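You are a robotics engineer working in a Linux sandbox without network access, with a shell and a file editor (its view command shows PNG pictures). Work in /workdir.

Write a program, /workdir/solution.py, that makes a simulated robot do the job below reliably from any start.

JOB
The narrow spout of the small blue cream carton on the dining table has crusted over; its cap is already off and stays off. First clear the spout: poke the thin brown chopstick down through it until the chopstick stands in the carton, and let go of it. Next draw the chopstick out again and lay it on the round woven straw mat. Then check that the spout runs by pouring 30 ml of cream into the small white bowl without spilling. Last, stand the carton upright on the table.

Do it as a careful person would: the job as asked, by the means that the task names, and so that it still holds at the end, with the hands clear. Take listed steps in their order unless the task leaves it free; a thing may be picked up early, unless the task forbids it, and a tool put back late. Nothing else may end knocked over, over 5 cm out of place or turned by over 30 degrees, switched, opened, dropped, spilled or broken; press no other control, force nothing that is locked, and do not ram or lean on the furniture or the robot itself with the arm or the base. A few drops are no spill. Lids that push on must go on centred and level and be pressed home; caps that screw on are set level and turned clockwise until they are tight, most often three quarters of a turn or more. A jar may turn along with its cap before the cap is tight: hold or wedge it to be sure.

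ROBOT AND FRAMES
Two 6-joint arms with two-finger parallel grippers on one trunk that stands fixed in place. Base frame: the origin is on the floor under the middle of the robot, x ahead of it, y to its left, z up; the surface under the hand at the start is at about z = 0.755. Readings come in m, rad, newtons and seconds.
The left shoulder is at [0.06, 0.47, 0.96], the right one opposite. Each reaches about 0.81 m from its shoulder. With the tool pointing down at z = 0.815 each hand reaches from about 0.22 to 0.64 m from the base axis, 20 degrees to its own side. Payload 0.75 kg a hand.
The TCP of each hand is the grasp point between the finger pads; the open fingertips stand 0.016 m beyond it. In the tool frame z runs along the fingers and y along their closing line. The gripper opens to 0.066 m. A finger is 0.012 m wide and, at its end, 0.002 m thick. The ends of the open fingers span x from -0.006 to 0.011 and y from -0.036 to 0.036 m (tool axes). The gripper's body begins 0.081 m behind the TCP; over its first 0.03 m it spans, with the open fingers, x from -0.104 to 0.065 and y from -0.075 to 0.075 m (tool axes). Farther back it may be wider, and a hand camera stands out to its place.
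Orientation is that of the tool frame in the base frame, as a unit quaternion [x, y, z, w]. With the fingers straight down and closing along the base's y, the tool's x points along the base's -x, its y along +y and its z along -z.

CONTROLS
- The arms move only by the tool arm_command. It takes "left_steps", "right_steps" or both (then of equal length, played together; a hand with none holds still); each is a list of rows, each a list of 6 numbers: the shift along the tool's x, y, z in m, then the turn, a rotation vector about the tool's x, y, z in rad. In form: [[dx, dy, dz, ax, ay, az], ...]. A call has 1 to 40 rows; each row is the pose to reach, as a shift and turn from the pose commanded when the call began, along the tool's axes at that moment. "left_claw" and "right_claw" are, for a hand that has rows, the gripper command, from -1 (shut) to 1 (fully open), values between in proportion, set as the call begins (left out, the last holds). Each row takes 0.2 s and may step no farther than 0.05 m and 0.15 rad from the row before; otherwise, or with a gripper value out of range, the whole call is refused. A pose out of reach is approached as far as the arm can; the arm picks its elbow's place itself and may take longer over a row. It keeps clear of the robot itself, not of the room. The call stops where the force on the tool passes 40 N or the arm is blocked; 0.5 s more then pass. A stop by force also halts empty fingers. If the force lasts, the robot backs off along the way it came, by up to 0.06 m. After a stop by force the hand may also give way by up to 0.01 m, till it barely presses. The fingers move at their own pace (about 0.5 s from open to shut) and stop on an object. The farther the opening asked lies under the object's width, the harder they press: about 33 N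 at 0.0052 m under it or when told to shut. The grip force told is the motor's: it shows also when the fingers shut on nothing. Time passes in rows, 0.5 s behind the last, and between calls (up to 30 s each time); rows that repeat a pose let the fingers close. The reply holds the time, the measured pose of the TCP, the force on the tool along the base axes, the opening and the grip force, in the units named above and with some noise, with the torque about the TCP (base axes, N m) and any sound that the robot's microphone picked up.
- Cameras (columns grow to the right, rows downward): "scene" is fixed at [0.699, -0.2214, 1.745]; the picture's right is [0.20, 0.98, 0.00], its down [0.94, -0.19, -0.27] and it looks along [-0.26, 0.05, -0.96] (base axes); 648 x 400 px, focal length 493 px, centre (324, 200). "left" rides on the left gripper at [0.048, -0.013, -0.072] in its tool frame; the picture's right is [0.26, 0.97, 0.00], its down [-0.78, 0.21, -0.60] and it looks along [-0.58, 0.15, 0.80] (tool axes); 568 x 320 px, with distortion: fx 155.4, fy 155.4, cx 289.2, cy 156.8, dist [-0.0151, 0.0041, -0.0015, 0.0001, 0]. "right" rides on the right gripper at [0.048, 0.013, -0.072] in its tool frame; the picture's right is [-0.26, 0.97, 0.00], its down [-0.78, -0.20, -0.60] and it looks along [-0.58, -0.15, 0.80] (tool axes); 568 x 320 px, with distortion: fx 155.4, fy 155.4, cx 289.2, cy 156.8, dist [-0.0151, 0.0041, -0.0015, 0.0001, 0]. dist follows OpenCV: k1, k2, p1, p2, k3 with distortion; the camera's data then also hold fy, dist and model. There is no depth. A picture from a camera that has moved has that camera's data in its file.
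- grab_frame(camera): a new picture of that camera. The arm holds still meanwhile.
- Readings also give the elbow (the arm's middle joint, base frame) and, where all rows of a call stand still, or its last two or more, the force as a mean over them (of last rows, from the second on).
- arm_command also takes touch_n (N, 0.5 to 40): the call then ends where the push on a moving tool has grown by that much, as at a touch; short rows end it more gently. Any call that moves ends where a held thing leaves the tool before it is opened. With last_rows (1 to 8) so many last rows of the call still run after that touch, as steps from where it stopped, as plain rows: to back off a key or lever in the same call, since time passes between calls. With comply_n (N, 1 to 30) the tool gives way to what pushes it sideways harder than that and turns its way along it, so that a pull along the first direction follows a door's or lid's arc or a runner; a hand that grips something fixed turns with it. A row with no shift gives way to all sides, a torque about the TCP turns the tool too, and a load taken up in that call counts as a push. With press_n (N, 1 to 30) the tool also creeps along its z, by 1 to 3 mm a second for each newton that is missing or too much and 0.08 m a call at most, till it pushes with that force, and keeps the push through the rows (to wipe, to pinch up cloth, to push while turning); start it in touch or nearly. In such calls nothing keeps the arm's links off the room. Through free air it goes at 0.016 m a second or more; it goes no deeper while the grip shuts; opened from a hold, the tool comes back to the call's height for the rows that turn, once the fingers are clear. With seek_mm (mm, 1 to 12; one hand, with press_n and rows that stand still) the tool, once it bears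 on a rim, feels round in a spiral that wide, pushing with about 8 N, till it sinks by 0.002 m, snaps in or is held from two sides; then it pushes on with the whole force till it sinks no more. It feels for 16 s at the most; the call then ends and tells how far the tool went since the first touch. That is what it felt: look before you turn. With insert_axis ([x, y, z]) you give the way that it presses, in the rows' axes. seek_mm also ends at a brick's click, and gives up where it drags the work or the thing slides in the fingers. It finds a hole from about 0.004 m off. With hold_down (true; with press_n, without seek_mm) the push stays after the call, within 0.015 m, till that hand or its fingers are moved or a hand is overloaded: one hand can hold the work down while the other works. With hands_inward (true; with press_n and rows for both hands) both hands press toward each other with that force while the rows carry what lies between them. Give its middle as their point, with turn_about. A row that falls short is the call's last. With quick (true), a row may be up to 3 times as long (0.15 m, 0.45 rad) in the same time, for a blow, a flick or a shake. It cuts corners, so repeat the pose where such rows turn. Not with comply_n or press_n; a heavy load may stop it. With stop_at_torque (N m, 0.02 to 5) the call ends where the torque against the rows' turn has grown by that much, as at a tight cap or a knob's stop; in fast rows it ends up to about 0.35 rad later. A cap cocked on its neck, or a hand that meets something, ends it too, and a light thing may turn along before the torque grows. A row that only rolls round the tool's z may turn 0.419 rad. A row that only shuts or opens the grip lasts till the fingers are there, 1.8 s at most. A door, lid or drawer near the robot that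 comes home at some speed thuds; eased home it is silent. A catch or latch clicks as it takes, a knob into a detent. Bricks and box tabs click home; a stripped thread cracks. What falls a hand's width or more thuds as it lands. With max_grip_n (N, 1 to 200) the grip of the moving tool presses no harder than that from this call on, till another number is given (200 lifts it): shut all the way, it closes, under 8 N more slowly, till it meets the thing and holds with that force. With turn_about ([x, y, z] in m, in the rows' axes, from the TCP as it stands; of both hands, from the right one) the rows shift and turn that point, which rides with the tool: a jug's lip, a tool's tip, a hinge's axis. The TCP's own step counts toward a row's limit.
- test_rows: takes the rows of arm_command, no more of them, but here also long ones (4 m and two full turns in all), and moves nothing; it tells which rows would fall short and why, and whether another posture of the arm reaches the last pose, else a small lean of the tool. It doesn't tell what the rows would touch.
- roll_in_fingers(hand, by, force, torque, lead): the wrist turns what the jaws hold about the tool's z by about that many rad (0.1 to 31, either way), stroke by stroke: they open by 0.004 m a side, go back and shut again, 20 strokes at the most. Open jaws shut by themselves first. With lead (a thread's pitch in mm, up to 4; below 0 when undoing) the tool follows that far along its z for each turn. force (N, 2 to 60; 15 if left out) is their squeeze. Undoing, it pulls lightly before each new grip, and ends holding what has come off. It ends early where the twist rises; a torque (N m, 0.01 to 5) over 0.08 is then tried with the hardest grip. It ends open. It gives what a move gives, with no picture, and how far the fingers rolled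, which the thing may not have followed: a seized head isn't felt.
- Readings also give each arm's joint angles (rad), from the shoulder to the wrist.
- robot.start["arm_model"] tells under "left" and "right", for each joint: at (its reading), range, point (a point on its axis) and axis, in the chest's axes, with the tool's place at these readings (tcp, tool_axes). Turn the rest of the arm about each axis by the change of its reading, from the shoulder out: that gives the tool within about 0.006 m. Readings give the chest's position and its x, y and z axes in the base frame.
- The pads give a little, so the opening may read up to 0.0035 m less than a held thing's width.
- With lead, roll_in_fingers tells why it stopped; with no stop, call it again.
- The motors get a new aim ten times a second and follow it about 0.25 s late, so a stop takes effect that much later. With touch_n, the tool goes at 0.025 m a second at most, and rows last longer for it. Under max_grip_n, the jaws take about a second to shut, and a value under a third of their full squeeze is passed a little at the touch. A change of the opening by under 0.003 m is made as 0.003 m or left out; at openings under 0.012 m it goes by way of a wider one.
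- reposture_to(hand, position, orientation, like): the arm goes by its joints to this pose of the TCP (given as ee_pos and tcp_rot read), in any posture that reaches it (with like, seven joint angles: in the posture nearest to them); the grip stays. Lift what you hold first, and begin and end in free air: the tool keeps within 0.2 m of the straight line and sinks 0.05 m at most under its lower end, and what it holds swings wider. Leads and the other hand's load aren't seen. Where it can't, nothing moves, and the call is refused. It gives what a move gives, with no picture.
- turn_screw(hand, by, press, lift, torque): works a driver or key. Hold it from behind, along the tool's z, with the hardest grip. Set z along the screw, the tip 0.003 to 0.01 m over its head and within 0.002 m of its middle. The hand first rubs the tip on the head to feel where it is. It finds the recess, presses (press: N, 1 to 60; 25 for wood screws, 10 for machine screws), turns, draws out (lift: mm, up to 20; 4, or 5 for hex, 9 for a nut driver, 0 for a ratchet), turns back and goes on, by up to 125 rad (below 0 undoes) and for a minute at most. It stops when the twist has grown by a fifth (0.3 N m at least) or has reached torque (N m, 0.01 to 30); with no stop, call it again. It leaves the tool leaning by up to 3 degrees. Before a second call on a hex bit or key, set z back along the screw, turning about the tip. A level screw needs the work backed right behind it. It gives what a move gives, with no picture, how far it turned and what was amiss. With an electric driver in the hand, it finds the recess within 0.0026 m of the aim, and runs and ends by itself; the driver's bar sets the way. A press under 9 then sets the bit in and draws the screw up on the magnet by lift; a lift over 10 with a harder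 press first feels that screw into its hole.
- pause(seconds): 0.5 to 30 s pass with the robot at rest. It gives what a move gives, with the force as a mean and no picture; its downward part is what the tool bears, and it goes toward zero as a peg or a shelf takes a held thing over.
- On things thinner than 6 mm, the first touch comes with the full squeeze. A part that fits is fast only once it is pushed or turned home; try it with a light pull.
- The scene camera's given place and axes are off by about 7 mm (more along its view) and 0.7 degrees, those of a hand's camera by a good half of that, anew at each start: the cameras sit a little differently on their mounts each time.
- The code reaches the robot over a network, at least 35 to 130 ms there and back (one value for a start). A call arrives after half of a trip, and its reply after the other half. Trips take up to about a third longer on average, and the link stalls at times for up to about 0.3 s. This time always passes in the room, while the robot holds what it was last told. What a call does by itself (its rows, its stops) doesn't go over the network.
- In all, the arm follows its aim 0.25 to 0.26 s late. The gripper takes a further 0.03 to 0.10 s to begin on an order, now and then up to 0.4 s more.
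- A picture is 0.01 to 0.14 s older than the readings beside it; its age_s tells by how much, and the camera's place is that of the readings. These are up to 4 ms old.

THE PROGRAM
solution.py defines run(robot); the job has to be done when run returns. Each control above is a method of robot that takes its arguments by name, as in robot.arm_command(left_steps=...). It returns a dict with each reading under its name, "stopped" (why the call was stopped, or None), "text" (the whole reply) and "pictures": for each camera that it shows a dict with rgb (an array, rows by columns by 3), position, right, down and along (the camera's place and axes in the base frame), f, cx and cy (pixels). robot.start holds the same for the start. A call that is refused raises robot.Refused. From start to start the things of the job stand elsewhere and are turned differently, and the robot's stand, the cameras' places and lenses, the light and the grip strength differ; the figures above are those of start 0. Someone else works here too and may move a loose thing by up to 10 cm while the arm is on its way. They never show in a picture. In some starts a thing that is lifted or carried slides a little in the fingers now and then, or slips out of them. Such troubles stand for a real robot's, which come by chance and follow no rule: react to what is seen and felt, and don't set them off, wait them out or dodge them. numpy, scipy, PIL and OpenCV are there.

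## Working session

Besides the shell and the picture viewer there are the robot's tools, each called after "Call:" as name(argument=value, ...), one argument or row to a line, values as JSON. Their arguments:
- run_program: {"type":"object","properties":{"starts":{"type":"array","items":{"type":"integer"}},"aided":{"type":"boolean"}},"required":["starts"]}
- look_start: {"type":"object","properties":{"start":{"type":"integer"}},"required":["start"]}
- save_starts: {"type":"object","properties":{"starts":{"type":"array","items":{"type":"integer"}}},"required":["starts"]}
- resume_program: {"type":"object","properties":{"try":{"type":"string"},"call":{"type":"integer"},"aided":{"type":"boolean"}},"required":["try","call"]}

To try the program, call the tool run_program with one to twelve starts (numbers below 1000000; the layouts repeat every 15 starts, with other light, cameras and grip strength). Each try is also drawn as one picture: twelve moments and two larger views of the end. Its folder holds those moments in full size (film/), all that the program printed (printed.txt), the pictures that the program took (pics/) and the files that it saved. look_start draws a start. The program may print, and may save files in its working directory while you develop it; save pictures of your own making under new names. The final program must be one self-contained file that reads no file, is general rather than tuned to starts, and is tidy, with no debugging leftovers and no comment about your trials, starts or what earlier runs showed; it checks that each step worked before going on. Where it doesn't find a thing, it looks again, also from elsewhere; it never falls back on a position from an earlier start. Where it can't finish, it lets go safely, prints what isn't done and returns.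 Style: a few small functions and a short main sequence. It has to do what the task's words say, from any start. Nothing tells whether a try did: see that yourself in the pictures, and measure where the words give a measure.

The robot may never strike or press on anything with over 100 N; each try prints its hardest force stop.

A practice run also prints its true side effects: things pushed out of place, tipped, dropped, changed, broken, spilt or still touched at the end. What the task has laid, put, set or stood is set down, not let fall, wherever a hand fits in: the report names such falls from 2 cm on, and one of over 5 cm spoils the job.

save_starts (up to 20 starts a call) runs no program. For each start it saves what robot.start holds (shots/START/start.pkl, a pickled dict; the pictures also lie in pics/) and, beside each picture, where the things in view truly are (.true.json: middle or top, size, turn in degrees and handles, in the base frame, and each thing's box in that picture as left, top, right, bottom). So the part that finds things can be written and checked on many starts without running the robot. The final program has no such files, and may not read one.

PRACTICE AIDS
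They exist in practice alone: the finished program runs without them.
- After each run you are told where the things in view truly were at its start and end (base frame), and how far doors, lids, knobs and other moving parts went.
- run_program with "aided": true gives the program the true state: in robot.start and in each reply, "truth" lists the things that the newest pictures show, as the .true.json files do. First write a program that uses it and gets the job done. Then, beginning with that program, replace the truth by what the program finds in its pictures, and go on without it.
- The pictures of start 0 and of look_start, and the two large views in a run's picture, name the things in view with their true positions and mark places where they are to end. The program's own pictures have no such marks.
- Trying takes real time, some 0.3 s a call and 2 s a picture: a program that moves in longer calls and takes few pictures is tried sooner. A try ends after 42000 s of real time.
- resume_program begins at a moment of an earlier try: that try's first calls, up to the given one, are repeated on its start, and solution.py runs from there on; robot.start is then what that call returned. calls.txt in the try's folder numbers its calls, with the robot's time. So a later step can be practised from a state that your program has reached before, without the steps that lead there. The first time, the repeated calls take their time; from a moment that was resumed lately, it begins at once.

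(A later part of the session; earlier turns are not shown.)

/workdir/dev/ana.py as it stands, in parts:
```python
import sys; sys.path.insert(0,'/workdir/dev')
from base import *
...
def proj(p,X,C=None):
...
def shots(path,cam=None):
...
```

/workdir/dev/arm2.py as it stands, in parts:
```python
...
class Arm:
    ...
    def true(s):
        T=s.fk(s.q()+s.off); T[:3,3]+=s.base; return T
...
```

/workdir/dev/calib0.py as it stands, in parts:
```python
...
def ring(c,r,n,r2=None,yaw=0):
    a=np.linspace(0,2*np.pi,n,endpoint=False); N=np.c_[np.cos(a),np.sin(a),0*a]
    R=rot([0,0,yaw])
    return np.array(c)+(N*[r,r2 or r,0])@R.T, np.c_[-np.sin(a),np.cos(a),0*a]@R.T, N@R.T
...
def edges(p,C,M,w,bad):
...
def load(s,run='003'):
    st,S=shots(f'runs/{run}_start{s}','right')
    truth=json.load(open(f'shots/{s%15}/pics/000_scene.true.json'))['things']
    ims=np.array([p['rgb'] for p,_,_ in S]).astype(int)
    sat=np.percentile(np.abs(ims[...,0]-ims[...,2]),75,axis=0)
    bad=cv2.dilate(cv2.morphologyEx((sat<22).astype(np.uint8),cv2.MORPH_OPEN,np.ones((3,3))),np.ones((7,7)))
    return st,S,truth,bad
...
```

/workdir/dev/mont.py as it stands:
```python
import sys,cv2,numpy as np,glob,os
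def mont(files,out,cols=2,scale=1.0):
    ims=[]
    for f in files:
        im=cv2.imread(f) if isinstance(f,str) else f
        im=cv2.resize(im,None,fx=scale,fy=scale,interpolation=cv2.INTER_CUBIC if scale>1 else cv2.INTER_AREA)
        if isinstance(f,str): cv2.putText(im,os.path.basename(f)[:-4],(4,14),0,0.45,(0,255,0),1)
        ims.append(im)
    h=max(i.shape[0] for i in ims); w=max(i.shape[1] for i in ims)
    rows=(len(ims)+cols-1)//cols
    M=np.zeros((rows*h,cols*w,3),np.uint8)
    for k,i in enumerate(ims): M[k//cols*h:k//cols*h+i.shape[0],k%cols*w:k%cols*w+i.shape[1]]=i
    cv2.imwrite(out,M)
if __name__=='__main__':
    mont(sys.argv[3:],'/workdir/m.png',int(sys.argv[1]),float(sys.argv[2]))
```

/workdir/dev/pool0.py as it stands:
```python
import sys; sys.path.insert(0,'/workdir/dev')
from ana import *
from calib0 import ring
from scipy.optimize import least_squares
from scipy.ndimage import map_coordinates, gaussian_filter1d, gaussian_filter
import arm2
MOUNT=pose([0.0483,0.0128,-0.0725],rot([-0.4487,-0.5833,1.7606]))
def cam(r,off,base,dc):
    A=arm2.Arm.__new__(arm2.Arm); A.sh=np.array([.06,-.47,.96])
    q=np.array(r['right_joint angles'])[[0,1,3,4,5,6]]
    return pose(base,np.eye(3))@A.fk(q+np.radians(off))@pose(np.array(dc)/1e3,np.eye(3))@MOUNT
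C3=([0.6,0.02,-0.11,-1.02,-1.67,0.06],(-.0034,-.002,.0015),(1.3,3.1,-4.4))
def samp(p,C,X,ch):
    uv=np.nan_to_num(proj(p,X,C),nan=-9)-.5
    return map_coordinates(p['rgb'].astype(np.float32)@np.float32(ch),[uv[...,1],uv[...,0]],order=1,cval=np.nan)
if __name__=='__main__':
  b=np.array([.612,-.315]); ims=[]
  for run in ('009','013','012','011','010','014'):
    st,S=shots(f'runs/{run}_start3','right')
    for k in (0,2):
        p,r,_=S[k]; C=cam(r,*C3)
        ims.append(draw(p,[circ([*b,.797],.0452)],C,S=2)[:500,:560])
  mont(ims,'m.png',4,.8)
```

View /workdir/m.png

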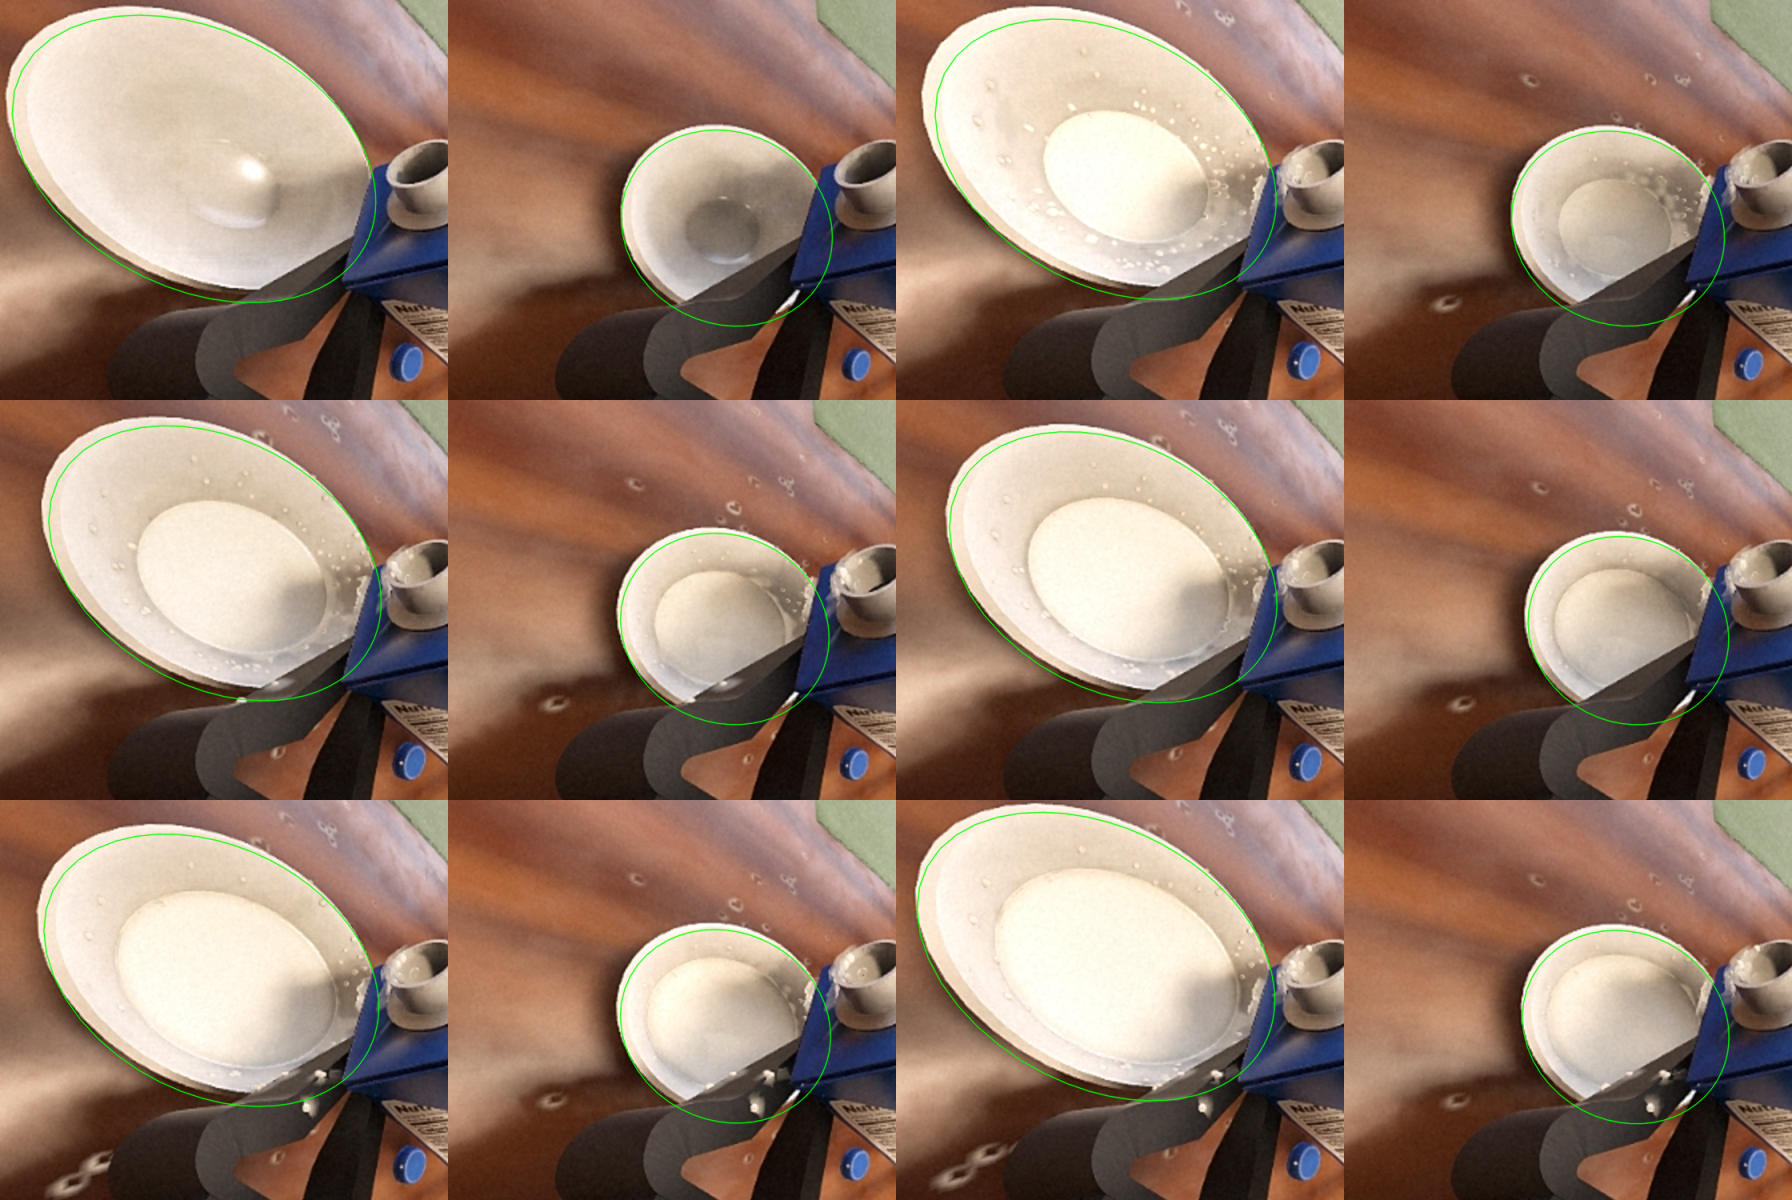

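```bash
cd /workdir && cat > dev/pool1.py <<'E'
from pool0 import *
from calib0 import edges
def rimfit(p,C,b,z=.797,r=.0452):
    x=np.array(b,float)
    im=p['rgb'].astype(int); 
    bad=np.zeros(im.shape[:2],np.uint8)
    cv2.fillPoly(bad,[np.array([[225,90],[330,70],[568,100],[568,320],[40,320],[60,190],[140,148],[215,112]])],1)
    for w in (12,6,3,3):
        M=[('bowl',*ring([*x,z],r,48),(-.3,.5,.5))]
        E=edges(p,C,M,w,bad)
        def f(x):
            P=ring([*x,z],r,48)[0]
            return ((proj(p,P[E[:,0].astype(int)],C)-E[:,1:3])*E[:,3:]).sum(1)
        o=least_squares(f,x,loss='cauchy',f_scale=w/5,x_scale=.01); x=o.x
    return x,np.median(np.abs(o.fun)),len(E),bad
def score(p,C,c,bad,rs,zs):
    a=np.linspace(0,2*np.pi,96,endpoint=False); D=np.c_[np.cos(a),np.sin(a),0*a]
    im=gaussian_filter(p['rgb'].astype(np.float32).mean(2),.7); im[bad>0]=np.nan
    out=np.zeros((len(zs),len(rs)))
    for i,z in enumerate(zs):
        X=np.r_[c,z]+rs[:,None,None]*D
        v=[]
        for d in (-.0006,.0006):
            uv=proj(p,X+d*D,C)-.5; v.append(map_coordinates(im,[uv[...,1],uv[...,0]],order=1,cval=np.nan))
        out[i]=np.nanmean(np.clip(v[0]-v[1],-10,10),1)
    return out
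if __name__=='__main__':
  ims=[]; rs=np.arange(.008,.042,.0002); zs=np.arange(.756,.795,.0003)
  for run,ml in (('009',0),('013',13),('012',20),('011',28),('010',38),('014',51)):
    st,S=shots(f'runs/{run}_start3','right')
    for k in range(5):
        p,r,_=S[k]; C=cam(r,*C3)
        c,m,n,bad=rimfit(p,C,[.612,-.315]); s=np.nan_to_num(score(p,C,c,bad,rs,zs))
        i,j=np.unravel_index(s.argmax(),s.shape)
        print(run,ml,k,c,'%.2f'%m,n,'z %.4f r %.4f s %.1f'%(zs[i],rs[j],s.max()))
        if k in(0,2): ims.append(np.dstack([np.clip(128+s*16,0,255).astype(np.uint8)[::-1]]*3))
  mont(ims,'m.png',4,2)
E
python3 dev/pool1.py 2>&1 | grep -v Warn
```

```text
  out[i]=np.nanmean(np.clip(v[0]-v[1],-10,10),1)
  return _methods._mean(a, axis=axis, dtype=dtype,
  ret = ret.dtype.type(ret / rcount)
009 0 0 [ 0.6139 -0.3144] 0.46 21 z 0.7797 r 0.0080 s 6.6
009 0 1 [ 0.6143 -0.3147] 0.05 16 z 0.7938 r 0.0176 s 8.1
009 0 2 [ 0.6143 -0.3149] 0.03 18 z 0.7677 r 0.0102 s 1.2
009 0 3 [ 0.6136 -0.3148] 0.17 28 z 0.7767 r 0.0080 s 5.0
009 0 4 [ 0.612 -0.315] nan 0 z 0.7560 r 0.0080 s 0.0
013 13 0 [ 0.6144 -0.3137] 0.13 23 z 0.7713 r 0.0268 s 9.5
013 13 1 [ 0.6136 -0.3148] 0.06 16 z 0.7725 r 0.0268 s 7.3
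013 13 2 [ 0.6145 -0.3149] 0.03 18 z 0.7719 r 0.0270 s 8.6
013 13 3 [ 0.6146 -0.315 ] 0.08 28 z 0.7713 r 0.0268 s 9.9
013 13 4 [ 0.612 -0.315] nan 0 z 0.7560 r 0.0080 s 0.0
012 20 0 [ 0.614  -0.3142] 0.27 26 z 0.7731 r 0.0304 s 9.4
012 20 1 [ 0.6139 -0.3148] 0.04 16 z 0.7761 r 0.0312 s 9.1
012 20 2 [ 0.6143 -0.3142] 0.05 18 z 0.7773 r 0.0310 s 8.4
012 20 3 [ 0.6138 -0.3148] 0.09 28 z 0.7755 r 0.0306 s 9.6
012 20 4 [ 0.612 -0.315] nan 0 z 0.7560 r 0.0080 s 0.0
011 28 0 [ 0.6139 -0.3146] 0.19 25 z 0.7749 r 0.0322 s 9.8
011 28 1 [ 0.6143 -0.3146] 0.05 16 z 0.7758 r 0.0326 s 9.6
011 28 2 [ 0.6142 -0.3141] 0.07 18 z 0.7764 r 0.0320 s 9.8
011 28 3 [ 0.6143 -0.3147] 0.07 28 z 0.7773 r 0.0324 s 8.3
011 28 4 [ 0.612 -0.315] nan 0 z 0.7560 r 0.0080 s 0.0
010 38 0 [ 0.6143 -0.3143] 0.12 26 z 0.7797 r 0.0342 s 10.0
010 38 1 [ 0.6143 -0.3151] 0.07 16 z 0.7809 r 0.0340 s 7.4
010 38 2 [ 0.6146 -0.3141] 0.07 19 z 0.7812 r 0.0342 s 8.8
010 38 3 [ 0.6147 -0.3143] 0.12 28 z 0.7800 r 0.0340 s 7.2
010 38 4 [ 0.612 -0.315] nan 0 z 0.7560 r 0.0080 s 0.0
014 51 0 [ 0.6142 -0.3148] 0.39 22 z 0.7821 r 0.0352 s 9.9
014 51 1 [ 0.6147 -0.3144] 0.10 17 z 0.7836 r 0.0354 s 9.2
014 51 2 [ 0.6147 -0.3147] 0.07 18 z 0.7836 r 0.0352 s 8.2
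014 51 3 [ 0.6153 -0.3152] 0.14 28 z 0.7827 r 0.0352 s 7.4
014 51 4 [ 0.612 -0.315] nan 0 z 0.7560 r 0.0080 s 0.0
```

View /workdir/m.png

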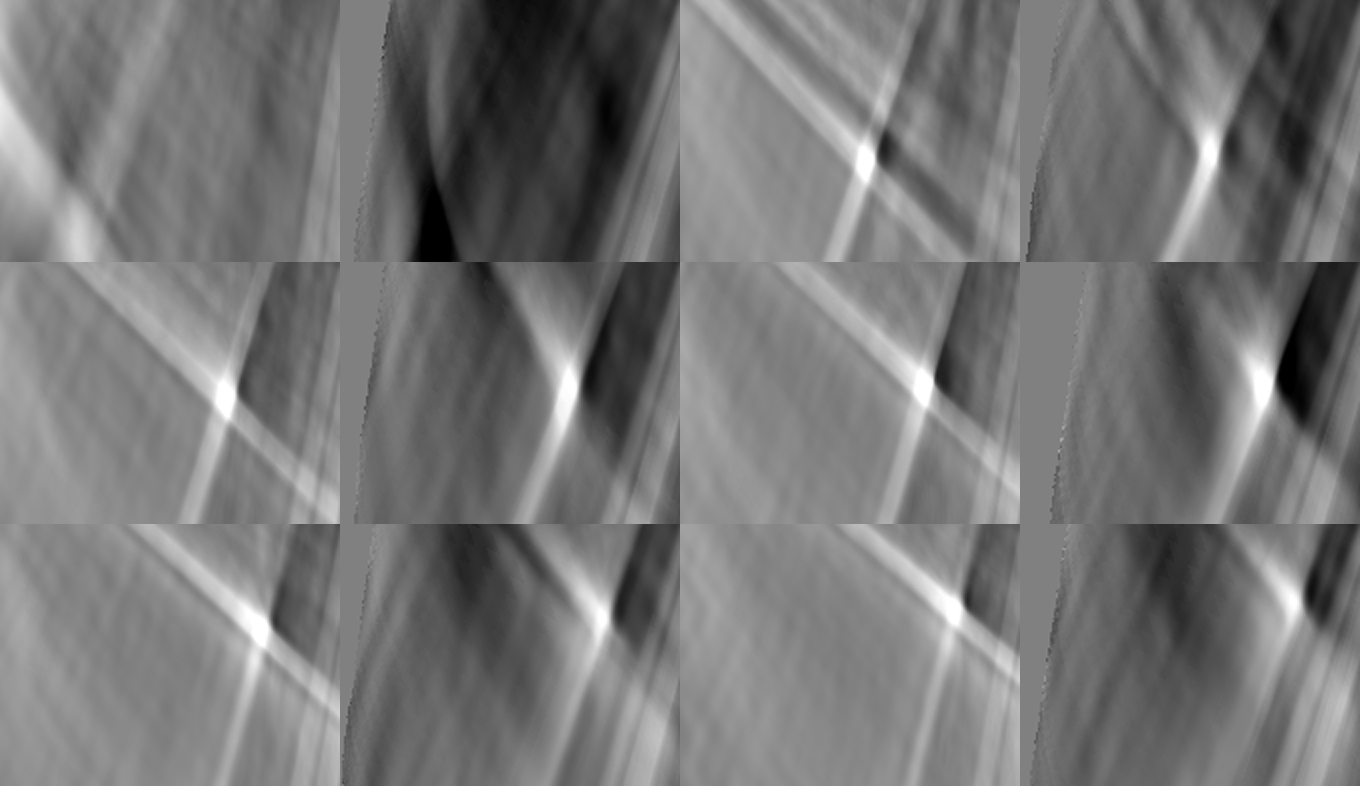

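```bash
cd /workdir
cat > /tmp/a.py <<'E'
import sys; sys.path.insert(0,'/workdir/dev')
from ana import *
ims=[]
TH=[73,76,78,80,81,82,83,84,85,86,87,88,89,90,91,92,93,94,95,96]
for s in (3,0):
    st,S=shots(f'runs/008_start{s}','right')
    for th in (85,86,87,88,89,90):
        for j in (8,9):
            im=S[j+2*TH.index(th)][0]['rgb'][:,:,::-1].copy()[0:200,0:330].copy()
            cv2.putText(im,f'{th} {j}',(230,20),0,.6,(0,255,0),2); ims.append(im)
mont(ims,'m.png',6,1)
for s in range(15):
    T=json.load(open(f'shots/{s}/pics/000_scene.true.json'))['things']
    print(s,[(t['name'][:9],t.get('centre',t.get('top'))[:2],t['yaw']) for t in T if t['name'] not in('lid',)])
E
python3 /tmp/a.py
```

```text
0 [('chopstick', [0.433, -0.293], 137.0), ('woven pla', [0.505, 0.043], -36.0), ('heavy cre', [0.531, -0.181], 91.0), ('ramekin', [0.636, -0.379], -65.0), ('dining ta', [0.6, -0.15], 90.0)]
1 [('chopstick', [0.423, -0.239], -177.0), ('cream car', [0.63, -0.089], 40.0), ('woven pla', [0.55, 0.135], 144.0), ('heavy cre', [0.63, -0.089], 40.0), ('ramekin', [0.631, -0.24], -36.0), ('dining ta', [0.55, -0.15], 90.0)]
2 [('chopstick', [0.436, -0.341], 167.0), ('cream car', [0.377, -0.183], -92.0), ('woven pla', [0.55, 0.165], 7.0), ('heavy cre', [0.377, -0.183], -92.0), ('ramekin', [0.611, -0.295], -111.0), ('dining ta', [0.55, -0.15], 90.0)]
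3 [('chopstick', [0.426, -0.323], 159.0), ('woven pla', [0.524, 0.1], 72.0), ('heavy cre', [0.405, -0.111], -177.0), ('ramekin', [0.612, -0.315], -8.0), ('dining ta', [0.55, -0.15], 90.0)]
4 [('chopstick', [0.444, -0.207], 70.0), ('cream car', [0.663, -0.183], 138.0), ('woven pla', [0.583, 0.13], 131.0), ('heavy cre', [0.663, -0.183], 138.0), ('ramekin', [0.439, -0.332], 79.0), ('dining ta', [0.6, -0.15], 90.0)]
5 [('chopstick', [0.426, -0.356], 101.0), ('woven pla', [0.543, 0.159], -114.0), ('heavy cre', [0.626, -0.139], -83.0), ('ramekin', [0.574, -0.245], 178.0), ('dining ta', [0.55, -0.15], 90.0)]
6 [('chopstick', [0.362, -0.304], 173.0), ('woven pla', [0.477, 0.023], -60.0), ('heavy cre', [0.491, -0.232], 4.0), ('ramekin', [0.655, -0.299], -3.0), ('dining ta', [0.55, -0.2], 90.0)]
7 [('chopstick', [0.445, -0.234], -108.0), ('cream car', [0.439, -0.134], 53.0), ('woven pla', [0.574, 0.18], -75.0), ('heavy cre', [0.439, -0.134], 53.0), ('ramekin', [0.4, -0.351], -154.0), ('dining ta', [0.55, -0.15], 90.0)]
8 [('chopstick', [0.398, -0.224], -5.0), ('cream car', [0.454, -0.145], -178.0), ('woven pla', [0.488, 0.06], -133.0), ('heavy cre', [0.454, -0.145], -178.0), ('ramekin', [0.643, -0.256], 17.0), ('dining ta', [0.55, -0.1], 90.0)]
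9 [('chopstick', [0.376, -0.336], 42.0), ('cream car', [0.551, -0.179], 174.0), ('woven pla', [0.553, 0.105], 19.0), ('heavy cre', [0.551, -0.179], 174.0), ('ramekin', [0.609, -0.309], 128.0)]
10 [('chopstick', [0.341, -0.356], 23.0), ('woven pla', [0.554, 0.073], 137.0), ('heavy cre', [0.467, -0.223], -180.0), ('ramekin', [0.518, -0.368], 123.0), ('dining ta', [0.5, -0.2], 90.0)]
11 [('chopstick', [0.363, -0.267], -27.0), ('woven pla', [0.564, 0.144], -29.0), ('heavy cre', [0.53, -0.149], -81.0), ('ramekin', [0.648, -0.297], -142.0)]
12 [('chopstick', [0.425, -0.194], 163.0), ('woven pla', [0.552, 0.176], -56.0), ('heavy cre', [0.545, -0.242], 90.0), ('ramekin', [0.686, -0.206], -77.0), ('dining ta', [0.6, -0.1], 90.0)]
13 [('chopstick', [0.462, -0.327], -25.0), ('woven pla', [0.583, 0.206], -170.0), ('heavy cre', [0.596, -0.093], -2.0), ('ramekin', [0.709, -0.209], -122.0), ('dining ta', [0.65, -0.15], 90.0)]
14 [('chopstick', [0.48, -0.311], -178.0), ('woven pla', [0.63, 0.089], 63.0), ('heavy cre', [0.548, -0.175], 97.0), ('ramekin', [0.647, -0.193], -70.0), ('dining ta', [0.6, -0.15], 90.0)]
```

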